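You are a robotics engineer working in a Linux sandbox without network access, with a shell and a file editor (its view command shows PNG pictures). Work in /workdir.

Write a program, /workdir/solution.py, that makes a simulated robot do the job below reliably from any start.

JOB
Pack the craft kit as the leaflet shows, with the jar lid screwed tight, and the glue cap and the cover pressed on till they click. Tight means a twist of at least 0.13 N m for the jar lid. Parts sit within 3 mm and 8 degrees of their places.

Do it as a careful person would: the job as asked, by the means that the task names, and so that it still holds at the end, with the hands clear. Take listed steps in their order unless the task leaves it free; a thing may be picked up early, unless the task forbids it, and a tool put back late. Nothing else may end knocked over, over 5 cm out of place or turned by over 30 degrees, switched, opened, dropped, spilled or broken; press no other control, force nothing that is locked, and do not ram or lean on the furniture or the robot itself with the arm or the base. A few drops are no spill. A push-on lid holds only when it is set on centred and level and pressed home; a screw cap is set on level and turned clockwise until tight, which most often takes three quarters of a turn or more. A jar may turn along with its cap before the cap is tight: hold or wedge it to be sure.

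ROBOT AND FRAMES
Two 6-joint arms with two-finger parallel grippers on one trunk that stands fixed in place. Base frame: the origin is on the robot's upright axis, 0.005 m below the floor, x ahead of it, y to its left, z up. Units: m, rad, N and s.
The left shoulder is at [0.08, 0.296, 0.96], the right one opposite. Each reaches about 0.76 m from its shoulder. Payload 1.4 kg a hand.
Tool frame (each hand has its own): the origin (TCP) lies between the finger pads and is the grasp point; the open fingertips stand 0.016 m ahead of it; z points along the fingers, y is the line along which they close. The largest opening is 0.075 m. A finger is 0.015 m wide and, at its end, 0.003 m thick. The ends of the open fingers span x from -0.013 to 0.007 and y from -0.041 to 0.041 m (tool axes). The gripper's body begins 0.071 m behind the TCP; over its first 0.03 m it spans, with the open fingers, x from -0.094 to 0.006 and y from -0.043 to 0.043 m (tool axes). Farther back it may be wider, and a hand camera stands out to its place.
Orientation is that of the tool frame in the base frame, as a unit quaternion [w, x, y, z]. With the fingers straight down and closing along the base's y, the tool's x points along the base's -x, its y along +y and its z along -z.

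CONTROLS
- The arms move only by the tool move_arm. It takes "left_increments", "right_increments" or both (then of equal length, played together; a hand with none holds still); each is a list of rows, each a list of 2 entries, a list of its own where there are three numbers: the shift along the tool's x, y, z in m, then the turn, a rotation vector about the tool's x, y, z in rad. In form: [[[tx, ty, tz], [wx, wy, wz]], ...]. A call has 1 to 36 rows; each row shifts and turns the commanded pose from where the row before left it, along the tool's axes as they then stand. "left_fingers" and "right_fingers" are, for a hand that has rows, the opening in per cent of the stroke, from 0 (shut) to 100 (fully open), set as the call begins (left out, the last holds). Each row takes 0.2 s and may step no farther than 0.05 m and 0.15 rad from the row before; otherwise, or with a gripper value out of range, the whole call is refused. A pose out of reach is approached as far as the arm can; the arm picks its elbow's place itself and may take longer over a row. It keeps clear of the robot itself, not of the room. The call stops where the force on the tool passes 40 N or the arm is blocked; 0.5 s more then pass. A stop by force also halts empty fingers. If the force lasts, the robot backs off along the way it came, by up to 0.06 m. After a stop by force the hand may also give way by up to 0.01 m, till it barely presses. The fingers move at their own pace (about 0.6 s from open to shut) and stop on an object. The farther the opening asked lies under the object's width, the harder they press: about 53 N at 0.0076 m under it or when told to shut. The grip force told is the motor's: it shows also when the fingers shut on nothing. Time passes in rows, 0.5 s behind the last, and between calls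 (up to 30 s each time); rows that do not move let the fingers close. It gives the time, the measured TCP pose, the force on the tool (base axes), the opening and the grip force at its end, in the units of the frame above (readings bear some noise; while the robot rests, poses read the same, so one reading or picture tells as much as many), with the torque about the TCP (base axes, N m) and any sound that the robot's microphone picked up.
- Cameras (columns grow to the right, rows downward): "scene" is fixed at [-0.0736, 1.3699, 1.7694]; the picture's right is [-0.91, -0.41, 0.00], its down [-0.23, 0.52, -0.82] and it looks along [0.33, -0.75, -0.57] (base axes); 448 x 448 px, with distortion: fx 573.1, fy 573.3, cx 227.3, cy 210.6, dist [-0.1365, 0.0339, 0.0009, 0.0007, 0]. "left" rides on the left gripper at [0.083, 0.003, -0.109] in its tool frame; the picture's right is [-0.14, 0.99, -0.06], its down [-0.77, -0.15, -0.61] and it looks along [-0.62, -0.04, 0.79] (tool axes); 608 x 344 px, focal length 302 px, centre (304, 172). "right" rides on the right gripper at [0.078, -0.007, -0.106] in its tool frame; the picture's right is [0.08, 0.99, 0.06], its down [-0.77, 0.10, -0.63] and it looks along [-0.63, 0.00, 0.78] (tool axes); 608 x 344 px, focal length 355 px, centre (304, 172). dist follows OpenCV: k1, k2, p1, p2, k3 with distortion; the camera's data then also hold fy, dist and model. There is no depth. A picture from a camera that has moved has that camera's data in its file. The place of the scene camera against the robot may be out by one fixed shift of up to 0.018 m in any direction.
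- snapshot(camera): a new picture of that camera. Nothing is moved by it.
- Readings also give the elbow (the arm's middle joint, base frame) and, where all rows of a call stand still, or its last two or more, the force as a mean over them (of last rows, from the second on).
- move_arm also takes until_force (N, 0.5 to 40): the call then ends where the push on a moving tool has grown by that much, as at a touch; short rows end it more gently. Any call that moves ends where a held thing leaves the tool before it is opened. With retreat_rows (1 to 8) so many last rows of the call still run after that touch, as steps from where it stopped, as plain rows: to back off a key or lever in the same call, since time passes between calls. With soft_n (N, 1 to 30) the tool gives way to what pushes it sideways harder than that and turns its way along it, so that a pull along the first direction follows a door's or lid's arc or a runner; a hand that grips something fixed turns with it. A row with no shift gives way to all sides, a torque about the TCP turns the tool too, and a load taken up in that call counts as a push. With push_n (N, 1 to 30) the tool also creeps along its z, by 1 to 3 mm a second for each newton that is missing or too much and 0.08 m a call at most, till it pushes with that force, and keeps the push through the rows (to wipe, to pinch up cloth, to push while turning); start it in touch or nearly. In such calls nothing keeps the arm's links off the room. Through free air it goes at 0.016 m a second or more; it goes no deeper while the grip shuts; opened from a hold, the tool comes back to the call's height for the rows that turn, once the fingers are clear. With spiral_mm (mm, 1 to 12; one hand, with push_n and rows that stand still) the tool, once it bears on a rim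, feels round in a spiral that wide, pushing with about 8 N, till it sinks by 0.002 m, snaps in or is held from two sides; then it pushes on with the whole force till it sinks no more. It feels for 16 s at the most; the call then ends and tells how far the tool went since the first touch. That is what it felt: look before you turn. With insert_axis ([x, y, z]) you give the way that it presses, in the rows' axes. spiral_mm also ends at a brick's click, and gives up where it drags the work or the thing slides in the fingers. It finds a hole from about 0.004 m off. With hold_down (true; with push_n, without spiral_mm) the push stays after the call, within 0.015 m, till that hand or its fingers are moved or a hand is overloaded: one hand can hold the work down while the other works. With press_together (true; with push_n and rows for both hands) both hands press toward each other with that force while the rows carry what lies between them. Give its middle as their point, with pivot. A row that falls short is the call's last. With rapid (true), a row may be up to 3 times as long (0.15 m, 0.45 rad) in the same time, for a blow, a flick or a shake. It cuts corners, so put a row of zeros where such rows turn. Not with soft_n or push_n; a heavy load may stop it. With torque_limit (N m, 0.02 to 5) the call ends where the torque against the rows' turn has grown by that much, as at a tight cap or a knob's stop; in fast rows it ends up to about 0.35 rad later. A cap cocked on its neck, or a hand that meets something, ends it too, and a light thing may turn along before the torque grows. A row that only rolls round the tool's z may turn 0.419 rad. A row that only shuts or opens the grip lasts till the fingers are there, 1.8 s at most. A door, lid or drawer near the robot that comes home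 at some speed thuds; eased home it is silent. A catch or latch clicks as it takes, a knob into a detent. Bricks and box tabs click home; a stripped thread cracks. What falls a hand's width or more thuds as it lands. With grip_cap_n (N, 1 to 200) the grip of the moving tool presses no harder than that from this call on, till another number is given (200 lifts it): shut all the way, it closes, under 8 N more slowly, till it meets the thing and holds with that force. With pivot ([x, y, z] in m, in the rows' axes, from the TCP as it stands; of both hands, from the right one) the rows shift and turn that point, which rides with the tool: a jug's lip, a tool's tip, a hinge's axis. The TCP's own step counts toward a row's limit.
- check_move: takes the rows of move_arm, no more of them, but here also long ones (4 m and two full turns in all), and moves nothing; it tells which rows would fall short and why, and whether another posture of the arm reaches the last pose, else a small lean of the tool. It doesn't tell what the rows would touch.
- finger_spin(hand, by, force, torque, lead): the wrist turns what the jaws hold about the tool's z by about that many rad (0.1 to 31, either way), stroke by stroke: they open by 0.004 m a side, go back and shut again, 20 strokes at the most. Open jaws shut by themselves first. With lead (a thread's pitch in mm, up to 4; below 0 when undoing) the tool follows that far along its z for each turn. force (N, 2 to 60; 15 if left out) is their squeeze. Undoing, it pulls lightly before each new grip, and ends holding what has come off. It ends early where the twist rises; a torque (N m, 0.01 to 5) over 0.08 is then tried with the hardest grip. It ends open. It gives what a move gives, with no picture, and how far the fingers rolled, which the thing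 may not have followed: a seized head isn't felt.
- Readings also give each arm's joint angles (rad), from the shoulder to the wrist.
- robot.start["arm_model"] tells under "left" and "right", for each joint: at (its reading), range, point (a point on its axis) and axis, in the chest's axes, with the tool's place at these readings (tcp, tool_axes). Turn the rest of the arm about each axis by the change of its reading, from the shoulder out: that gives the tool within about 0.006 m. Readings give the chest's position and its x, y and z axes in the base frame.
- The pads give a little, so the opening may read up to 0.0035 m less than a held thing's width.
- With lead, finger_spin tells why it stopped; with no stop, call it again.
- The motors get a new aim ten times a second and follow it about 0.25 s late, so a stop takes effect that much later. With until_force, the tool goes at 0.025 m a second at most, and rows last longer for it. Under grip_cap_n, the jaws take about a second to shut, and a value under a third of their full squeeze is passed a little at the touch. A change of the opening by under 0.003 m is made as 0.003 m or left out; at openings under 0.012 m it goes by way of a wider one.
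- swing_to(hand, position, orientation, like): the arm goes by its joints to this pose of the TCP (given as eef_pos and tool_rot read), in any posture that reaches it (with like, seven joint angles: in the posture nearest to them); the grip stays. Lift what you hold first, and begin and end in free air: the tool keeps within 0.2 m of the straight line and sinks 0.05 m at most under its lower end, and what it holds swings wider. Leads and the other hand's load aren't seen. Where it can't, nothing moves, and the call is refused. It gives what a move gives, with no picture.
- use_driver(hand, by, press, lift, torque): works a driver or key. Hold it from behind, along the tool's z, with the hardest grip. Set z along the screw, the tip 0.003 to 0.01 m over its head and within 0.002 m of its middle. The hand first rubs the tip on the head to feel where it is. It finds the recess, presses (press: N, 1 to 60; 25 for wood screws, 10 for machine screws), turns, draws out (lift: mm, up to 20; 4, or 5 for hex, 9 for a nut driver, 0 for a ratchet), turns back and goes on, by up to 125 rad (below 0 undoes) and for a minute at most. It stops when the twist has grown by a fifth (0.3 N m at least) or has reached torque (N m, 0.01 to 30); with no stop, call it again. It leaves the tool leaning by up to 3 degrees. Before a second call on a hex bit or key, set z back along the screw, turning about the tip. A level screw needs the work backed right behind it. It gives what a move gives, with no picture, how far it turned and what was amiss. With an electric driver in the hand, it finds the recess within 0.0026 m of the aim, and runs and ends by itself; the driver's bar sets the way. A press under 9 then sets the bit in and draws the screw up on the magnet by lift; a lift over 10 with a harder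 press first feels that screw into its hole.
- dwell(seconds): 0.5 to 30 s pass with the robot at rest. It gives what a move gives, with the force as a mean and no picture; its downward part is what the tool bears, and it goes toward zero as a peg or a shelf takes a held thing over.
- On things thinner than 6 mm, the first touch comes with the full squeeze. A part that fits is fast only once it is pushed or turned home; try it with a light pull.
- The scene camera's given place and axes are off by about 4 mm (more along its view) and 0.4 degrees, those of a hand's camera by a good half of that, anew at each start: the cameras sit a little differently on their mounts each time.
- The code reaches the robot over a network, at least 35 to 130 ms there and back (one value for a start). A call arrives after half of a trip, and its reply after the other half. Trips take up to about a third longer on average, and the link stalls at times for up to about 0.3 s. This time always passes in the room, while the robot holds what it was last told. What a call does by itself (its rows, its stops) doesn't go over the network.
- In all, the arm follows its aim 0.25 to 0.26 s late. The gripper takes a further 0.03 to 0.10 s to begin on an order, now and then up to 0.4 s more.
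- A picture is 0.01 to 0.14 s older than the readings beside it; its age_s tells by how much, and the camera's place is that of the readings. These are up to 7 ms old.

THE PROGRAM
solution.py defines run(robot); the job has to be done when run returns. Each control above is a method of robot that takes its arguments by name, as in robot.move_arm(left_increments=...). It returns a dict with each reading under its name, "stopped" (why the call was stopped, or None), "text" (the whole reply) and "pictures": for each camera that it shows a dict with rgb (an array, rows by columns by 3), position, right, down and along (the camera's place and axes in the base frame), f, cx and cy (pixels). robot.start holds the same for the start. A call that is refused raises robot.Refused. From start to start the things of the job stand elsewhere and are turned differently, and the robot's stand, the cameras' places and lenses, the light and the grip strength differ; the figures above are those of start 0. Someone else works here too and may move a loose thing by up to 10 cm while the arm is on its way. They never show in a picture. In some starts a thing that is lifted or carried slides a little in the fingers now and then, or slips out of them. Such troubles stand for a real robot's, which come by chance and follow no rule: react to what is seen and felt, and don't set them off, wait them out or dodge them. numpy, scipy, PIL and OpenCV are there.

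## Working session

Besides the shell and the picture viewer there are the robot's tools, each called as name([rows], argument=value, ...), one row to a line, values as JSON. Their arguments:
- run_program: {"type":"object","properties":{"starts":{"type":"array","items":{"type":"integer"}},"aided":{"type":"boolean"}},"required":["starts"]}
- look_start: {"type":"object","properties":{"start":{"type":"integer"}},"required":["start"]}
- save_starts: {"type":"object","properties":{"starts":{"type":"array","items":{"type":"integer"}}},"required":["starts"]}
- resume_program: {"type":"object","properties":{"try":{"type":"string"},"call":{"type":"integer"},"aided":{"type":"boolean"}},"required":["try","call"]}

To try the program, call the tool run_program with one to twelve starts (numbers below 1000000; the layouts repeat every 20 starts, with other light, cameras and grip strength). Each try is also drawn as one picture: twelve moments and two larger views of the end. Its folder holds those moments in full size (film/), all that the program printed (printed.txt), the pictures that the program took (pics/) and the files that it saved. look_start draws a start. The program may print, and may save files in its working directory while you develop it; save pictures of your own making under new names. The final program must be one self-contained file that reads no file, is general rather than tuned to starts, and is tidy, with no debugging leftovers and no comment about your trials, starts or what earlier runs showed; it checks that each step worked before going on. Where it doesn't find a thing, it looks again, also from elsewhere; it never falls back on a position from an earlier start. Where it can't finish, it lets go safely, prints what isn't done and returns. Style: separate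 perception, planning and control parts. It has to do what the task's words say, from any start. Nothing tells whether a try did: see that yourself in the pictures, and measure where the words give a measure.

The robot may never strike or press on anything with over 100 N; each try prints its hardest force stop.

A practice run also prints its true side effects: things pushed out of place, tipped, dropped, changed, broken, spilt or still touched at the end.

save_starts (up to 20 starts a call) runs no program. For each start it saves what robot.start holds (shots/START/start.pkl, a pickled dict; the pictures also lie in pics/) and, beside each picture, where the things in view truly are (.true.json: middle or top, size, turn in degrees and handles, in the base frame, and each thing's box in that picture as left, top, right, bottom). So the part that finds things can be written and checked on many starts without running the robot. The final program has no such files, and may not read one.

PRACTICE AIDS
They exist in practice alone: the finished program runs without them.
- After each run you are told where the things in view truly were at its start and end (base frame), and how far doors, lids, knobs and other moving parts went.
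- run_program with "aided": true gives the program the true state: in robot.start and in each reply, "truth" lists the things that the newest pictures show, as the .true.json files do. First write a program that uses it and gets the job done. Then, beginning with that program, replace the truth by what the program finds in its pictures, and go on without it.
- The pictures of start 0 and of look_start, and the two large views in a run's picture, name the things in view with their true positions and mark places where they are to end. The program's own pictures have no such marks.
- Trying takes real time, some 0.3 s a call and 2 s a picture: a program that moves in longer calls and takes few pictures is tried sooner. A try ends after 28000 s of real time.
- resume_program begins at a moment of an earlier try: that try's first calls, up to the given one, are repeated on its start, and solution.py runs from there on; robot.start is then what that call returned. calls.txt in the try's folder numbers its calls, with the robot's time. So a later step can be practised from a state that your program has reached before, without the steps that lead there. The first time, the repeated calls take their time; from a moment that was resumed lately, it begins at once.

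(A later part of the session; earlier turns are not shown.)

```bash
cd /workdir && cat src/s1b_kit.py
```

```text
def ring(radius, z, arc=None):
    """Points round the axis; with arc, only that many rad to each side of the x axis."""
    angles = np.linspace(-arc, arc, 4) if arc else np.arange(8) * np.pi / 4
    return np.c_[radius * np.cos(angles), radius * np.sin(angles), z + 0 * angles]


def spots(xs, ys, z):
    return np.array([(x, y, z) for x in xs for y in ys], float)


class Hold(NamedTuple):
    """A place to grip: the fingertips' height, the width, the direction across it (None: any), a handicap."""

    height: float
    width: float
    across: float | None = 0.0
    at: tuple = (0, 0)
    handicap: float = 0.0
    room: float = 16


class Part:
    """A kind of thing in the kit.

    period: the turn after which it looks the same (0 if round). seat: its place in the base.
    patches: (colour, points) that tell it from the others; a round part's x axis faces the camera.
    squeeze: the grip force for it. entry: how far over its seat it begins to engage.
    """

    def __init__(self, name, shape, period, seat, holds, patches, squeeze=25, entry=7):
        self.name, self.shape, self.period, self.holds, self.patches = name, shape, period, holds, patches
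        self.seat, self.squeeze, self.entry = np.array(seat, float), squeeze, entry


def turned_like(part, pose, model):
    """Of the poses in which the part looks the same, the one nearest to the model."""
    turn = yaw_of(inverse(pose) @ model)
    return pose @ upright(0, 0, 0, turn - wrap(turn, part.period) if part.period else turn)


def chalk(colour, x):
    shape = Shape((15, 66, 0), 15).block((15, 65.9, 0), 0.65, 14.6)
    for y in (-12.3, 12.3):
        shape.lines((-7.55, y, 1), (-7.55, y, 15.1), (7.55, y, 15.1), (7.55, y, 1))
    return Part(colour + " chalk", shape, np.pi, (x, -26, 10),
                [Hold(8.3, 15), Hold(8.3, 66, np.pi / 2, handicap=0.6), Hold(7.5, 15, at=(0, 20), handicap=2)],
                [("black", ring(4, 15)), (colour, spots((-3, 3), (18, 28), 15)),
                 (colour, spots((-3, 3), (-18, -28), 15)), ("not black", ring(24, 7))])


CHALKS = [chalk(colour, -92 + 33 * i) for i, colour in enumerate(("orange", "yellow", "grey", "pink"))]
STAMP = Part("stamp",
             Shape((30, 30, 0), 27).block((29.9, 29.9, 0), 4.4, 26.7)
             .loops(disc(5.66), 27.5, contrast=DARKER).loops(disc(10.13), 27.5, contrast=DARK_LINE),
             np.pi / 2, (45, -40, 10), [Hold(10.5, 30)],
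             [("ink", ring(1.5, 27)), ("wood", ring(12, 27))])
SPOOL = Part("spool",
             Shape(disc(17), 42).cone(16.1, 4, 16.1, 38, contrast=REDDER).cone(17, 38, 17, 41.6)
             .loops(disc(17), 0.1, 41.8).loops(disc(16.1), 4.2, contrast=REDDER)
             .loops(disc(17), 37.9, contrast=LESS_RED).loops(disc(5), 41.6, contrast=DARKER),
             0, (40, 41, 17), [Hold(16, 34)],
             [("yarn", ring(16, 22, 0.8)), ("pale wood", ring(11, 42)), ("not black", ring(16, 22, 0.8))], entry=24)
ROLL = Part("sticker roll",
            Shape(disc(21), 20).cone(20.9, 0, 20.9, 19.9).loops(disc(20.9), 0.1, 19.9).pocket(disc(12.3), 1, 19.4),
            0, (84, -1, 17), [Hold(4.5, 42)],
            [("white", ring(16.5, 20)), ("shade", ring(4, 20))], entry=12)
BOTTLE = Part("glue bottle",
              Shape(disc(13), 60).cone(13.1, 0, 13.1, 39).cone(13.1, 39, 11, 43.6)
              .cone(5.6, 45, 5.6, 50).cone(5.6, 50, 2.1, 60).loops(disc(13.1), 1)
              .loops(disc(13.1), 10.7, contrast=DARKER).loops(disc(13.1), 15.6, contrast=LIGHTER)
              .loops(disc(11), 43.6).loops(disc(5.6), 44.8).loops(disc(2.1), 60),
              0, (-85, 40, 10), [Hold(17, 26)],
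              [("blue", ring(13, 13, 0.8)), ("label", ring(13, 37, 0.8)), ("white", ring(8, 45))], squeeze=18)
JAR = Part("glitter jar",
           Shape(disc(18), 43).cone(17.9, 0, 17.9, 32, opaque=False).cone(16.8, 2, 16.8, 30.6, contrast=GOLDEN)
           .loops(disc(16.8), 2.4, 30.6, contrast=GOLDEN).loops(disc(15.4), 43),
           0, (-22, 40, 10), [Hold(14, 36)],
           [("glitter", ring(11, 30.6)), ("dim glitter", ring(16.8, 16, 0.8)), ("clear", ring(-15.4, 38, 0.6))])
CAP = Part("glue cap",
           Shape(disc(8.8), 20).cone(8.3, 0, 7.5, 19.8).loops(disc(8.3), 0.4).loops(disc(7.5), 19.8),
           0, (-85, 40, 54.6), [Hold(5, 17)],
           [("red", ring(3, 20)), ("red", ring(8, 10, 0.5)),
            ("not red", np.vstack([spots([0], (-16, 16), 10), (-15, 0, 20), (15, 0, 0)]))], entry=16)
LID = Part("jar lid",
           Shape(disc(18.5), 11).cone(18.4, 0, 18.4, 10.7).loops(disc(18.4), 0.8).loops(disc(18.2), 10.7),
           0, (-22, 40, 45), [Hold(2.5, 37)],
           [("black", ring(13, 11)), ("not black", ring(29, 5))], entry=8.5)
HANDLE = Shape((70, 16, 0), 101.5).block((68.6, 15.3, 0), 81, 99.6)
COVER = Part("cover",
             Shape((234.6, 144.3, 10), 101.5, 2.5).block((68.6, 15.3, 0), 81, 99.6)
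             .loops((231.9, 141.7, 9), 1.3, contrast=TEAL_LINE),
             np.pi, (0, 0, 4.5),
             [Hold(85, 16, np.pi / 2), Hold(85, 70, handicap=0.7), Hold(85, 16, np.pi / 2, (-16, 0), 4)],
             [("teal", ring(4, 99)), ("teal", spots((-29, -15, 15, 29), [0], 99)),
              ("not teal", spots((-50, 0, 50), (-30, 30), 92))], squeeze=45, entry=12.5)
CARRIER = {CAP: BOTTLE, LID: JAR}
PARTS = CHALKS + [STAMP, SPOOL, ROLL, BOTTLE, JAR, CAP, LID, COVER]


def base_shape():
    shape = Shape((240, 150, 12.5), 41, 3).block((240, 150, 12.5), 0, 4.5).block((226.4, 136.2, 6.5), 4.5, 17)
    for part in CHALKS + [STAMP, BOTTLE, JAR]:
        shape.pocket(part.shape.outline + [1.6, 1.6, 0 if part.period else 0.8], 10, 15.8, part.seat[:2])
    for part in CHALKS:
        shape.loops((12.2, 56.4, 0), 10, at=part.seat[:2])
    for part, radius, top in ((SPOOL, 3.8, 40), (ROLL, 11.3, 28.2)):
        shape.cone(radius, 17, radius, top, part.seat[:2]).loops(disc(radius), 17, top, at=part.seat[:2])
    return shape


BASE = Part("base", base_shape(), 2 * np.pi, (0, 0, 0),
            [Hold(20, 22.6, None, (84, -1))] + [Hold(11.5, 16.4, 0, (x, -26), 0.2, 13) for x in (-9.5, -75.5)], [], 45)
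BY_THE_ROLL = Hold(21.5, 42, None, (84, -1))  # for the base, once the roll covers its hub
FINGERTIP = [(-26.8, 0, -10), (-6.6, 0, 16), (5.3, 0, 16), (5.3, 2.7, 16), (5.3, 7.8, -12)]

# Colours as (middle, spread) of the tones that View.tones gives.
TABLE_TONE = (0.07, -0.18, 5.0)
PALETTE = {
    "teal": ((-0.75, 0.12, -0.33), (0.19, 0.16, 0.35)), "black": ((-0.03, 0.14, -1.1), (0.08, 0.13, 0.23)),
    "orange": ((0.55, -0.3, -0.26), (0.11, 0.19, 0.25)), "yellow": ((0.08, -0.78, -0.13), (0.09, 0.22, 0.25)),
    "grey": ((-0.08, 0.22, -0.2), (0.05, 0.08, 0.2)), "pink": ((0.5, 0.45, -0.11), (0.13, 0.13, 0.22)),
    "ink": ((0.02, 0.0, -1.0), (0.12, 0.18, 0.24)), "wood": ((0.11, -0.15, -0.12), (0.06, 0.1, 0.18)),
    "yarn": ((0.65, -0.17, -0.56), (0.12, 0.23, 0.35)), "pale wood": ((0.11, -0.11, -0.03), (0.06, 0.1, 0.2)),
    "white": ((-0.06, 0.14, 0.18), (0.04, 0.07, 0.18)), "shade": ((-0.04, 0.08, -1.05), (0.08, 0.13, 0.38)),
    "blue": ((-0.1, 0.3, -0.85), (0.15, 0.2, 0.33)), "label": ((-0.02, 0.05, -0.02), (0.05, 0.09, 0.27)),
    "red": ((0.83, -0.06, -0.77), (0.18, 0.32, 0.4)), "clear": ((-0.03, 0.1, 0.09), (0.04, 0.06, 0.17)),
    "glitter": ((0.04, -0.1, -0.09), (0.045, 0.085, 0.17)), "dim glitter": ((0.05, -0.07, -0.39), (0.045, 0.09, 0.25)),
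}
```

```bash
cd /workdir && cat src/s2_track.py src/s3_calib.py
```

```text
# ======================================================================================
# Perception
# ======================================================================================


class View:
    """A picture of a hand camera, with the arm's readings at that moment."""

    FINGER = [(6, 0, 16), (-6, 0, 16), (6, 2, 16), (7, 9, -14), (8, 28, -55), (8, 28, -70), (-72, 0, -62)]
    PALM = list(itertools.product((8, -94), (-66, 66), (-62, -90)))

    def __init__(self, picture, readings, hand):
        reading = tool_reading(readings, hand)
        self.hand, self.joints, self.opening = hand, backward(hand, reading), readings[hand + "_opening"]
        self.focal, self.centre = picture["f"], np.array([picture["cx"], picture["cy"]]) - 0.5
        u, _, v = np.linalg.svd(np.array([picture["right"], picture["down"], picture["along"]]).T)
        self.given_mount = inverse(reading) @ frame(picture["position"], u @ v)
        self.image = cv2.GaussianBlur(np.asarray(picture["rgb"], np.float32), (0, 0), 0.6)
        self.place(reading, self.given_mount)

    def place(self, tool, mount):
        """Sets where the tool and the camera truly are, and masks the gripper out."""
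        self.tool, self.camera = tool, tool @ mount
        self.free = np.ones(self.image.shape[:2], np.uint8)
        finger = np.array(self.FINGER) * MM + [0, self.opening / 2, 0]
        for side in (-1, 1):
            self.blank(self.free, apply(tool, finger[[0, 1, 2, 3, 6]] * [1, side, 1]), 4)
            self.blank(self.free, apply(tool, finger[[1, 3, 4, 5, 6]] * [1, side, 1]), 5)
        self.blank(self.free, apply(tool, np.array(self.PALM) * MM), 12)

    def pixels(self, points):
        local = (points - self.camera[:3, 3]) @ self.camera[:3, :3]
        return local[..., :2] * (self.focal / np.maximum(local[..., 2:], 0.002)) + self.centre

    def blank(self, mask, points, margin):
        polygon = cv2.convexHull(np.clip(self.pixels(points), -2e4, 2e4).round().astype(np.int32))
        cv2.fillConvexPoly(mask, polygon, 0)
        cv2.polylines(mask, [polygon], True, 0, 2 * margin)

    def mask_without(self, hulls):
        mask = self.free.copy()
        for hull in hulls:
            self.blank(mask, hull, 3)
        return mask

    def within(self, pixels, mask):
        height, width = mask.shape
        x, y = pixels[..., 0] + 0.5, pixels[..., 1] + 0.5
        inside = (x > 4) & (x < width - 4) & (y > 4) & (y < height - 4)
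        return inside & (mask[(y * inside).astype(int), (x * inside).astype(int)] > 0)

    def edge_pixels(self, points, tangents):
        pixels = self.pixels(points)
        along = unit(self.pixels(points + 1e-4 * tangents) - pixels)
        return pixels, along[..., ::-1] * [1, -1]

    def nearest_edges(self, pixels, normals, contrasts, spread):
        """For each pixel: the offset of the likeliest edge along its normal, and a weight."""
        reach = max(2.5, np.ceil(2.5 * spread)) + 3
        offsets = np.arange(-reach, reach + 0.1, 0.5)
        line = pixels[:, None] + offsets[:, None] * normals[:, None]
        own = sum(sample(self.image, line + k * normals[:, None, ::-1] * [1, -1]) for k in (-0.7, 0.7)) / 2
        profile, count = own.copy(), np.ones(len(own))
        for k in (-2, -1, 1, 2):
            alike = (norm(np.roll(pixels, k, 0) - pixels) < 9) & ((np.roll(normals, k, 0) * normals).sum(1) > 0.8)
            profile[alike] += np.roll(own, k, 0)[alike]
            count += alike
        profile /= count[:, None, None]
        tinted = np.einsum("npc,nc->np", profile, contrasts[:, :3])
        slope = np.select([contrasts[:, 3:] > 0, contrasts.any(1, keepdims=True)],
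                          [tinted[:, 6:-6] - np.maximum(tinted[:, :-12], tinted[:, 12:]),
                           tinted[:, 7:-5] - tinted[:, 5:-7]], norm(profile[:, 7:-5] - profile[:, 5:-7]))
        before, here, after, offsets = slope[:, :-2], np.maximum(slope[:, 1:-1], 0), slope[:, 2:], offsets[7:-7]
        score = here / (here + 5) * np.exp(-0.5 * (offsets / spread) ** 2) * ((here >= before) & (here > after))
        best = np.arange(len(pixels)), score.argmax(1)
        curve = np.minimum(before[best] - 2 * here[best] + after[best], -1e-6)
        return offsets[best[1]] + np.clip(0.25 * (before[best] - after[best]) / curve, -0.5, 0.5), score[best]

    def edge_field(self):
        """Edge strength and direction per pixel, as a vector of the doubled angle."""
        gx, gy = cv2.Sobel(self.image, -1, 1, 0) / 8, cv2.Sobel(self.image, -1, 0, 1) / 8
        xx, xy, yy = (np.einsum("ijc,ijc->ij", a, b) for a, b in ((gx, gx), (gx, gy), (gy, gy)))
        return cv2.GaussianBlur(np.dstack([xx - yy, 2 * xy]) * (self.free / (xx + yy + 16))[..., None], (0, 0), 1.5)

    def tones(self):
        """Per pixel: log red over green, log blue over green and log brightness, less those of the table."""
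        logs = np.log(self.image + 8)
        tones = np.dstack([logs[..., 0] - logs[..., 1], logs[..., 2] - logs[..., 1], np.log(self.image.mean(2) + 8)])
        table = tones[(self.free > 0) & (np.abs(tones - TABLE_TONE) < [0.16, 0.28, 0.55]).all(2)][::7]
        return tones - np.median(np.vstack([table, [TABLE_TONE] * 300]), 0).astype(np.float32)

    def likeness(self, colour, pixels):
        """From 0 to 1: how well the pixels match a colour of the palette, or with "not", fail to."""
        middle, spread = PALETTE[colour.removeprefix("not ")]
        match = 1 / (1 + (np.square((sample(self.tones, pixels) - middle) / spread).sum(-1) / 7) ** 3)
        return 1 - match if colour.startswith("not ") else match


def sample(image, pixels):
    """Bilinear samples at an array of pixels."""
    count = pixels.size // 2
    grid = np.zeros((count // 256 + 1, 256, 2), np.float32)
    grid.reshape(-1, 2)[:count] = pixels.reshape(-1, 2)
    values = cv2.remap(image, grid, None, cv2.INTER_LINEAR, borderMode=cv2.BORDER_REPLICATE)
    return values.reshape(-1, *image.shape[2:])[:count].reshape(pixels.shape[:-1] + image.shape[2:])


def doubled(normals):
    return np.stack([normals[..., 0] ** 2 - normals[..., 1] ** 2, 2 * normals[..., 0] * normals[..., 1]], -1)


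class Fit:
    """Fits a shape's edges to a picture, starting from a guess.

    leeway holds the standard deviations of the guess: three shifts and three turns along the given axes.
    """

    def __init__(self, view, shape, size, guess, leeway, hidden_by=(), search=0, spread=3, axes=np.eye(3)):
        self.view, self.shape, self.size, self.guess = view, shape, size, guess
        self.stiffness = np.kron(np.eye(2), axes) @ np.diag(1 / np.square(leeway)) @ np.kron(np.eye(2), axes.T)
        self.mask = view.mask_without(hidden_by)
        self.pose, self.quality, self.count, self.share = guess, 0.0, 0, 0.0
        self.covariance = np.linalg.inv(self.stiffness)
        for start in [guess] + (self._seeds(search) if search else []):
            self._refine(start, spread)

    def departure(self):
        """By how many pixels the edges found lie off those of the guess."""
        rows = self._rows(self.pose, self._edges(self.pose)[0])[2]
        return np.sqrt(np.mean(np.square(rows @ twist_between(self.pose, self.guess))))

    def _edges(self, pose):
        marks = self.shape.edges(apply(inverse(pose), self.view.camera[:3, 3]) / self.size)
        keep = self.view.within(self.view.pixels(apply(pose, marks[:, :3] * self.size)), self.mask)
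        return marks[keep], keep.sum() / max(len(keep), 1)

    def _rows(self, pose, marks):
        """Pixels and normals of the edges, and how a twist of the shape moves them along the normals."""
        view, points = self.view, apply(pose, marks[:, :3] * self.size)
        pixels, normals = view.edge_pixels(points, marks[:, 3:6] @ pose[:3, :3].T)
        depth = (points - view.camera[:3, 3]) @ view.camera[:3, 2:3]
        push = np.c_[normals * view.focal, -(normals * (pixels - view.centre)).sum(1)] / depth @ view.camera[:3, :3].T
        return pixels, normals, np.c_[push, np.cross(points - pose[:3, 3], push)]

    def _seeds(self, search):
        """Poses near the guess at which the edges, slid over the picture, match best."""
        marks, found = self._edges(self.guess)[0], []
        if len(marks) < 12:
            return []
        marks = marks[::len(marks) // 200 + 1]
        steps = np.arange(-search, search + 1, 2.0)
        slides = np.stack(np.meshgrid(steps, steps), -1).reshape(-1, 2)
        turn_step = 4 / max(np.abs(self._rows(self.guess, marks)[2][:, 5]).max(), 1e-6)
        turn_count = min(int(2 / np.sqrt(self.stiffness[5, 5]) / turn_step), 4)
        for k in range(-turn_count, turn_count + 1):
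            pose = nudged(self.guess, np.r_[0, 0, 0, UP * k * turn_step])
            pixels, normals, rows = self._rows(pose, marks)
            score = np.einsum("spk,pk->s", sample(self.view.edge_field, pixels + slides[:, None]), doubled(normals))
            grid = score.reshape(len(steps), -1)
            solver = np.linalg.solve(rows.T @ rows + 4 * self.stiffness, rows.T)
            found += [(score[i], pose, solver @ (normals @ slides[i]))
                      for i in np.flatnonzero((grid == cv2.dilate(grid, np.ones((3, 3)))) & (grid > 0.6 * grid.max()))]
        return [nudged(pose, twist) for _, pose, twist in sorted(found, key=lambda f: -f[0])[:3]]

    def _refine(self, pose, spread):
        for spreads in ((spread, spread, 2, 2), (1.5, 1.2, 1, 1, 1)):
            marks, share = self._edges(pose)
            if len(marks) < 12:
                return
            for s in spreads:
                pixels, normals, rows = self._rows(pose, marks)
                offsets, weights = self.view.nearest_edges(pixels, normals, marks[:, 6:], s)
                weighted = rows.T * weights / (s * s * (0.5 + len(marks) / 200))
                covariance = np.linalg.inv(weighted @ rows + self.stiffness)
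                pull = weighted @ offsets + self.stiffness @ twist_between(pose, self.guess)
                pose = nudged(pose, covariance @ pull)
        if weights.sum() / (len(marks) + 15) > self.quality * self.count / (self.count + 15):
            self.pose, self.quality, self.count, self.share = pose, weights.mean(), len(marks), share
            self.covariance = covariance


class Calibration:
    """Kalman filter over the arms' errors, the kit's scale and the base's pose, fed with sightings of the base."""

    ARM = {"left": slice(0, 12), "right": slice(12, 24)}  # joint offsets, sag per lever, camera turn
    TRUNK, BASE, SCALE = slice(24, 30), slice(30, 34), 34
    CHEST = frame((0, 0, 0.96))
    PLAY = np.diag(np.square([0.001, 0.0012, 0.001, 0.003, 0.003, 0.003]))

    def __init__(self):
        arm = [0] * 6 + [0.01, 0.01, 0.05] + [0] * 3
        arm_spread = [0.012] * 3 + [0.04, 0.03, 0.03] + [0.015, 0.015, 0.05] + [0.003] * 3
        self.state = np.array(2 * arm + [0, 0, 0, 0, -0.01, 0] + [0.5, 0, 0.74, 0] + [0.97])
        self.covariance = np.diag(np.square(2 * arm_spread + [0.01, 0.004, 0.003, 0.006, 0.01, 0.003] +
                                            [1, 1, 0.015, 3] + [0.03]))
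        self.mounts = {}

    @property
    def base(self):
        return upright(*self.state[self.BASE])

    @property
    def table(self):
        return self.state[self.BASE][2]

    @property
    def size(self):
        """Metres per nominal millimetre of the kit."""
        return self.state[self.SCALE] * MM

    def _trunk(self, state):
        return nudged(self.CHEST, state[self.TRUNK]) @ inverse(self.CHEST)

    def _joint_errors(self, hand, joints, state):
        arm = state[self.ARM[hand]]
        tool, chain = forward(hand, joints)
        middle = tool[..., :3, 3] + tool[..., :3, :3] @ [-0.03, 0, -0.12]
        levers = ((middle[..., None, :] - chain[..., :3, :]) * turns(2, joints[..., 0])[..., None, :, 0]).sum(-1)
        return arm[:6] + (levers * arm[6:9]) @ np.eye(6)[1:4]

    def tool_at(self, hand, joints, state=None):
        """Where the tool truly is at these joint readings."""
        state = self.state if state is None else state
        return self._trunk(state) @ forward(hand, joints + self._joint_errors(hand, joints, state))[0]

    def joints_for(self, hand, poses):
        """The joint readings at which the tool truly is at these poses."""
        joints = backward(hand, inverse(self._trunk(self.state)) @ poses)
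        readings = joints - self._joint_errors(hand, joints - self.state[self.ARM[hand]][:6], self.state)
        readings[..., 2] *= joints[..., 2] > 0
        return readings

    def _rig(self, view, state):
        mount = frame(axes=rot(state[self.ARM[view.hand]][9:])) @ self.mounts.get(view.hand, view.given_mount)
        return self.tool_at(view.hand, view.joints, state), mount

    def place(self, view):
        view.place(*self._rig(view, self.state))
        return view

    def see_fingers(self, view):
        """Measures where the camera sits against the open fingertips; returns whether they were made out."""
        fingers = Shape(disc(1), 0, 1.0)
        for side in (-1, 1):
            fingers.lines(*((np.array(FINGERTIP) + [0, view.opening / 2 / MM, 0]) * [1, side, 1]))
        view.place(np.eye(4), view.given_mount)
        view.free[:] = 1
        fit = Fit(view, fingers, MM, np.eye(4), [0.003] * 3 + [1e-5] * 3, search=18)
        self.mounts[view.hand] = inverse(fit.pose if fit.quality > 0.55 else np.eye(4)) @ view.given_mount
        return fit.quality > 0.55

    def loosen_base(self, spread, pose=None):
        """Allows for the base having moved by about this much, to the pose if one is given."""
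        index = self.BASE.start + np.array([0, 1, 3])
        if pose is not None:
            self.state[index] = pose[0, 3], pose[1, 3], yaw_of(pose)
        self.covariance[index, index] += np.square([spread, spread, 8 * spread])

    def see_base(self, view, fit, gate=60):
        """Takes a sighting in, unless it is at odds with what is known."""
        seen = inverse(view.camera) @ fit.pose

        def miss(state):
            tool, mount = self._rig(view, state)
            scaled = frame(seen[:3, 3] * state[self.SCALE] * MM / fit.size, seen[:3, :3])
            return twist_between(upright(*state[self.BASE]), tool @ mount @ scaled)

        lever = np.eye(6)
        lever[:3, 3:] = np.cross(np.eye(3), fit.pose[:3, 3] - view.camera[:3, 3]).T
        noise, state = fit.covariance + lever @ self.PLAY @ lever.T, self.state
        for _ in range(2):
            here = miss(state)
            slope = np.array([miss(state + step) - here for step in 1e-4 * np.eye(len(state))]).T / 1e-4
            surprise = -here - slope @ (self.state - state)
            weight = np.linalg.inv(slope @ self.covariance @ slope.T + noise)
            gain = self.covariance @ slope.T @ weight
            state = self.state + gain @ surprise
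        if surprise @ weight @ surprise > gate:
            return False
        covariance = self.covariance - gain @ slope @ self.covariance
        self.state, self.covariance = state, (covariance + covariance.T) / 2
        return True
```

```bash
cd /workdir && cat src/s4_find.py
```

```text
ON_TABLE = [0.005, 0.005, 0.0012, 0.004, 0.004, 0.1]
ASKEW = [0.005, 0.005, 0.004, 0.08, 0.08, 0.1]
FIRM_IN_HAND = [0.003, 0.0006, 0.003, 0.006, 0.003, 0.015]
SLID_IN_HAND = [0.004, 0.0006, 0.004, 0.015, 0.1, 0.02]
IN_SEAT = [0.001, 0.001, 0.003, 0.06, 0.06, 0.03]
LEVEL_IN_SEAT = [0.0008, 0.0008, 0.0002, 0.002, 0.002, 0.02]
WORK_AREA = np.array([[0.1, -0.7], [0.9, 0.7]])


def table_grid(area, step, z):
    x, y = np.meshgrid(*(np.arange(low, high, step) for low, high in area.T), indexing="ij")
    return np.stack([x, y, z + 0 * x], -1)


def around(place):
    return place[:2] + np.array([[-0.15], [0.15]])


def posed(points, places, yaws):
    """The points of a part, for each of many places and turns."""
    return places[:, None] + points @ turns(2, -yaws)


def facing(view, places):
    away = view.camera[:3, 3] - places
    return np.arctan2(away[:, 1], away[:, 0])


def colour_score(view, patches, size, places, yaws, mask):
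    """From 0 to 1 for each place: whether the patches that show have their colours."""
    score = np.ones(len(places))
    for colour, points in patches:
        pixels = view.pixels(posed(points * size, places, yaws))
        shows = view.within(pixels, mask)
        score *= ((view.likeness(colour, pixels) * shows).sum(1) + 0.06) / (shows.sum(1) + 0.1)
    return score


def candidates(view, part, size, table, area, count):
    """The poses on the table at which colours and edges most suggest the part."""
    places = table_grid(area, 0.005 if part is COVER else 0.0025, table).reshape(-1, 3)
    pixels = view.pixels(places + UP * part.patches[0][1][0, 2] * size)
    busy = cv2.dilate((norm(view.edge_field) > 0.15).astype(np.uint8), np.ones((61, 61), np.uint8)) & view.free
    places = places[view.within(pixels, busy) & (norm(places - view.camera[:3, 3]) < 0.7)]
    yaws = facing(view, places)
    keep = colour_score(view, part.patches[:1], size, places, yaws, view.free) > 0.4
    places, yaws = places[keep], yaws[keep]
    if part.period:
        steps = np.arange(0, part.period, 0.07 if part is COVER else 0.175)
        places, yaws = np.repeat(places, len(steps), 0), np.tile(steps, len(places))
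    score = np.ones(len(places))
    for patch in part.patches[::-1]:
        score = score * colour_score(view, [patch], size, places, yaws, view.free)
        places, yaws, score = places[score > 0.15], yaws[score > 0.15], score[score > 0.15]
    marks = part.shape.edges(np.array([0 if part.period else 250, 0, 350.0]))
    marks = marks[::len(marks) // 40 + 1]
    pixels, normals = view.edge_pixels(posed(marks[:, :3] * size, places, yaws), posed(marks[:, 3:6], 0 * places, yaws))
    score = np.sqrt(score) * (sample(view.edge_field, pixels) * doubled(normals)).sum(2).mean(1)
    poses = []
    while len(poses) < count and score.max(initial=0) > 0.05:
        best = score.argmax()
        poses.append(upright(*places[best], yaws[best]))
        score[norm(places - places[best]) < 0.006] = 0
    return poses


class Sighting(Fit):
    """A fit of a part, scored by its edges and its colours."""

    def __init__(self, view, part, size, guess, leeway=ON_TABLE, hidden_by=(), search=0, axes=np.eye(3), shape=None):
        leeway = np.r_[leeway[:5], leeway[5] if part.period else 1e-3]
        super().__init__(view, shape or part.shape, size, guess, leeway, hidden_by, search, axes=axes)
        place = self.pose[None, :3, 3]
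        axes = self.pose[:3, :3] @ rot(UP * (0 if part.period else facing(view, place)[0] - yaw_of(self.pose)))
        patches = [(colour, points @ axes.T) for colour, points in part.patches]
        self.colours = colour_score(view, patches, size, place, np.zeros(1), self.mask)[0]
        self.score = self.quality * self.colours**0.3


def base_candidates(view, size, table):
    """Poses at which the base would cover the most teal and the least of anything else."""
    cell = 0.005
    places = table_grid(WORK_AREA, cell, table + 0.012)
    pixels = view.pixels(places)
    evidence = ((2 * view.likeness("teal", pixels) - 1) * view.within(pixels, view.free)).astype(np.float32)
    offsets, found = table_grid(np.array([[-30, -30], [30.5, 30.5]]) * cell, cell, 0) / size, []
    for yaw in np.arange(0, np.pi, 0.087):
        x, y, _ = np.moveaxis(offsets @ rot(UP * yaw), -1, 0)
        distance = outline_distance(x, y, *BASE.shape.outline)
        score = cv2.filter2D(evidence, -1, (distance < 0) * 1.0)
        score -= cv2.filter2D(np.maximum(evidence, 0), -1, (distance > 3) * 1.0)
        found.append((score.max() / (distance < 0).sum(), *places.reshape(-1, 3)[score.argmax(), :2], yaw))
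    share, x, y, yaw = max(found)
    return share, [upright(x, y, table, yaw + flip) for flip in (0, np.pi)]


class Scene:
    """Where everything is believed to be."""

    SEEN = 0.42

    def __init__(self):
        self.calibration = Calibration()
        self.loose = {}
        self.seated = {}
        self.fast = set()
        self.lost = {}
        self.held, self.in_hand = None, None
        self.base_found = False

    @property
    def size(self):
        return self.calibration.size

    def seat(self, part, base=None):
        return (self.calibration.base if base is None else base) @ frame(self.place(part) * self.size)

    def place(self, part):
        """Where the part sits in the base, or is to; cap and lid go where their bottle and jar were seen."""
        under = self.seated.get(CARRIER.get(part), part.seat)
        return self.seated.get(part, np.r_[under[:2], part.seat[2]])

    def in_kit(self, part):
        """The part's shape among what is seated. The base counts the edges of the seated parts as its own."""
        others = [other for other in (BASE, *self.seated) if other not in (part, COVER)]
        return Group([(part.shape, np.zeros(3), 1)] +
                     [(other.shape, self.place(other) - self.place(part), 3 * (part is BASE)) for other in others])

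    def poses(self):
        return {BASE: self.calibration.base, **{part: self.seat(part) for part in self.seated}, **self.loose}

    def missing(self):
        return [part for part in PARTS if part not in self.loose and part not in self.seated]

    def undone(self):
        return [part for part in PARTS if part not in (self.fast if part in (CAP, LID, COVER) else self.seated)]

    def unseat(self, part):
        self.loose[part] = self.seat(part)
        del self.seated[part]

    def lose(self, part, pose):
        """Notes that the part has gone from about this pose."""
        self.lost[part] = np.r_[pose[:2, 3], self.calibration.table]
        self.loose.pop(part, None)
        self.seated.pop(part, None)
        self.fast.discard(part)
        self.held = None if part is self.held else self.held
        self.base_found &= part is not BASE

    def hull(self, part, pose):
        return apply(pose, part.shape.hull * self.size)

    def in_front(self, view, part, pose):
        """Hulls of the opaque things that may hide this one."""
        reach = norm((pose - view.camera)[:2, 3]) + (0.15 if part in (BASE, COVER) else -0.015)
        poses = self.loose if part is BASE or part in self.seated else self.poses()
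        poses = {other: at for other, at in poses.items() if norm((at - view.camera)[:2, 3]) < reach}
        if self.held:
            poses[self.held] = view.tool @ self.in_hand
        hulls = [self.hull(other, at) for other, at in poses.items() if other not in (part, BASE, COVER)]
        return [hull for hull in hulls if apply(inverse(view.camera), hull)[:, 2].min() > 0.01]

    def on_base(self, pose):
        return outline_distance(*apply(inverse(self.calibration.base), pose[:3, 3])[:2] / self.size,
                                *BASE.shape.outline) < 0

    def flat(self, pose):
        """Whether a part at this pose stands on the bare table."""
        return tilt_of(pose) < 0.035 and pose[2, 3] < self.calibration.table + 0.012 and not self.on_base(pose)

    def settled(self, pose):
        return upright(*pose[:2, 3], self.calibration.table, yaw_of(pose)) if self.flat(pose) else pose

    def sight(self, view, part, pose, search, hidden_by=()):
        leeway = np.multiply(ON_TABLE if self.flat(pose) else ASKEW, [1, 1, 1 + 2 * (part is COVER), 1, 1, 1])
        return Sighting(view, part, self.size, pose, leeway, hidden_by, search)

    def find_base(self, views):
        """Finds the base with no idea of where it is, and calibrates the arms on it."""
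        calibration, wide = self.calibration, [0.02] * 3 + [0.06] * 3
        leads = [(*base_candidates(calibration.place(view), self.size, calibration.table), view) for view in views]
        fits = [Fit(view, BASE.shape, self.size, pose, wide, search=16, spread=5)
                for _, poses, view in sorted(leads, key=lambda lead: -lead[0])[:5] for pose in poses]
        fits = [Fit(fit.view, BASE.shape, self.size, fit.pose, wide, search=6) for fit in fits]
        best = max(fits, key=lambda fit: fit.quality * min(fit.share / 0.6, 1))
        if best.quality < 0.58 or best.share < 0.4:
            return
        calibration.loosen_base(0.1, best.pose)
        self.base_found = calibration.see_base(best.view, best)
        for *_, view in sorted(leads, key=lambda lead: -lead[0]):
            if view is not best.view:
                fit = Fit(calibration.place(view), BASE.shape, self.size, calibration.base, wide, search=56, spread=5)
                fit = Fit(view, BASE.shape, self.size, fit.pose, wide, search=6)
                if fit.share > 0.3 and fit.quality > 0.85 * best.quality:
                    calibration.see_base(view, fit)

    def find_parts(self, views, parts, area=WORK_AREA):
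        """Looks for these parts; each gets the free place that the views agree on most."""
        claims = []
        for part in parts:
            self.loose.pop(part, None)
        for part in parts:
            leads = [self.sight(view, part, pose, 10 * (part is COVER))
                     for view in views for pose in self._guesses(view, part, area)]
            leads = sorted((s for s in leads if s.score > self.SEEN and s.share > 0.4), key=lambda s: -s.score * s.share)
            for _ in range(6):
                if not leads:
                    break
                pose = self.settled(leads[0].pose)
                leads = [s for s in leads if norm((s.pose - pose)[:2, 3]) > 0.008]
                checks = [self.sight(view, part, pose, 6) for view in views]
                claims.append((sum(max(s.score - 0.35, -0.15) * s.share**2 for s in checks), part, pose))
        for evidence, part, pose in sorted(claims, key=lambda claim: -claim[0]):
            if evidence > 0.05 and part not in self.loose and not self._taken(part, pose):
                self.loose[part] = pose

    def _guesses(self, view, part, area):
        """Likely poses on the table; for a part that has been lost, also on the base and askew in its seat."""
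        table = self.calibration.table
        poses = [pose for pose in candidates(view, part, self.size, table, area, 3) if not self.on_base(pose)]
        if part in self.lost:
            raised = candidates(view, part, self.size, table + 15 * self.size, area, 3)
            if part is COVER:
                return poses + [Fit(view, HANDLE, self.size, pose, [0.03] * 3 + [0.2] * 3, search=10).pose
                                for pose in raised]
            poses += filter(self.on_base, raised)
            poses += [shifted(self.seat(part), UP * part.entry * self.size * share) for share in (0, 0.5, 1)]
        return poses

    def _taken(self, part, pose):
        return any(outline_distance(*apply(inverse(at), pose[:3, 3])[:2] / self.size, *other.shape.outline) < 2
                   for other, at in self.poses().items() if other not in (BASE, CARRIER.get(part)) and part is not COVER)

    def observe_base(self, view):
        """Follows the base and returns its pose as it appears in this view, or None if it doesn't."""
        calibration, leeway = self.calibration, [0.01, 0.01, 0.003, 0.007, 0.007, 0.04]
        shape = self.in_kit(BASE)
        hidden_by = self.in_front(calibration.place(view), BASE, calibration.base)
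        fit = Fit(view, shape, self.size, calibration.base, leeway, hidden_by, search=16)
        if fit.count < 120:
            return None
        if fit.quality < (0.42 if self.held is COVER or COVER in self.seated else 0.55):
            fits = [fit] + [Fit(view, shape, self.size, pose, leeway, hidden_by, search=30, spread=5)
                            for pose in (calibration.base, *base_candidates(view, self.size, calibration.table)[1])]
            margins = [fit.quality - (0.43 if norm((fit.pose - calibration.base)[:3, 3]) < 0.015 else
                                      0.6 if fit.count > 250 else 1) for fit in fits]
            fit, self.base_found = fits[np.argmax(margins)], max(margins) > 0
            if not self.base_found:
                return None
        self.base_found, seen = True, inverse(view.camera) @ fit.pose
        if not calibration.see_base(view, fit, gate=25):
            calibration.loosen_base(0.02, fit.pose)
            calibration.see_base(view, fit)
        return calibration.place(view).camera @ frame(seen[:3, 3] * self.size / fit.size, seen[:3, :3])

    def _sight_held(self, view, guess, leeway, search, shape=None):
        closing = view.tool[:3, 1]
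        ahead = unit(np.cross(closing, UP))
        axes = np.c_[ahead, closing, np.cross(ahead, closing)]
        return Sighting(view, self.held, self.size, guess, leeway, (), search, axes, shape)

    def observe_grip(self, view, part, pose, grasp):
        """Measures how a part that hasn't been lifted yet sits in the shut fingers."""
        self.loose.pop(part, None)
        self.held = part
        play = twist_between(inverse(grasp), inverse(view.tool) @ pose) * [1, 0, 1, 0, 1, 0]
        self.in_hand = nudged(inverse(grasp), play)
        sighting = self._sight_held(view, view.tool @ self.in_hand, FIRM_IN_HAND, 8)
        for _ in range(2):
            sighting = self._sight_held(view, sighting.pose, FIRM_IN_HAND, 0)
        if sighting.quality > self.SEEN:
            self.in_hand = inverse(view.tool) @ sighting.pose

    def observe_held(self, view, sunk=False):
        """Follows the part, which may have slid in the fingers; returns whether it was seen there."""
        guess = view.tool @ self.in_hand
        turned, shape = turned_like(self.held, guess, self.seat(self.held)), self.in_kit(self.held) if sunk else None
        best = self._sight_held(view, turned, SLID_IN_HAND, 14, shape)
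        if best.quality > 0.48 and best.departure() < 1.5:
            best = self._sight_held(view, turned, FIRM_IN_HAND, 0, shape)
        else:
            slides = [nudged(turned, np.r_[-UP * drop, view.tool[:3, 1] * pitch])
                      for drop in (0, 0.007, 0.014, 0.021)[:1 if sunk else 4] for pitch in (0, -0.2, 0.2)]
            best = max([best] + [self._sight_held(view, pose, SLID_IN_HAND, 14, shape) for pose in slides],
                       key=lambda s: s.quality * s.count / (s.count + 15) - 0.3 * norm(twist_between(turned, s.pose)[3:]))
            best = self._sight_held(view, best.pose, SLID_IN_HAND, 0, shape)
        if best.quality > self.SEEN:
            self.in_hand = inverse(view.tool) @ best.pose @ inverse(turned) @ guess
        return best.quality > self.SEEN

    def observe_seated(self, view, part, base):
        """Whether the part is seen in its seat; None if this view can't tell."""
        seat, shape = base @ frame(part.seat * self.size), self.in_kit(part)
        hidden_by = self.in_front(view, part, seat)
        free = Sighting(view, part, self.size, seat, IN_SEAT, hidden_by, 12, shape=shape)
        if free.share < 0.4 or free.count < 25:
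            return None
        off = inverse(seat) @ free.pose
        highest = 0.0055 if part is LID and part not in self.fast else 0.0025
        if free.quality < self.SEEN or norm(off[:2, 3]) > 0.0028 or off[2, 3] > highest or tilt_of(off) > 0.09:
            return False
        if part.seat[2] < 20:
            off = inverse(seat) @ Sighting(view, part, self.size, seat, LEVEL_IN_SEAT, hidden_by, shape=shape).pose
            self.seated[part] = part.seat + np.r_[np.clip(off[:2, 3] / self.size, -0.8, 0.8), 0]
        return True

    def observe_loose(self, view):
        """Follows the loose parts, looks round for those that are gone, and returns the poses of the ones seen."""
        seen, gone = {}, []
        for part, pose in list(self.loose.items()):
            distance = norm(apply(pose, UP * part.shape.height * self.size) - view.camera[:3, 3])
            if distance < 0.45:
                sighting = self.sight(view, part, pose, 5 // max(distance, 0.14), self.in_front(view, part, pose))
                if (sighting.share > 0.3 or sighting.count > 60) and (sighting.score > self.SEEN or sighting.quality > 0.53):
                    self.loose[part] = self.settled(sighting.pose)
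                    seen[part] = level(sighting.pose) if self.flat(sighting.pose) else sighting.pose
                elif sighting.share > 0.6 and sighting.score < 0.25 and sighting.quality < self.SEEN and distance < 0.35:
                    self.lose(part, pose)
                    gone.append(part)
        for part in gone:
            self.find_parts([view], [part], around(self.lost[part]))
        return seen | {part: self.loose[part] for part in gone if part in self.loose}
```

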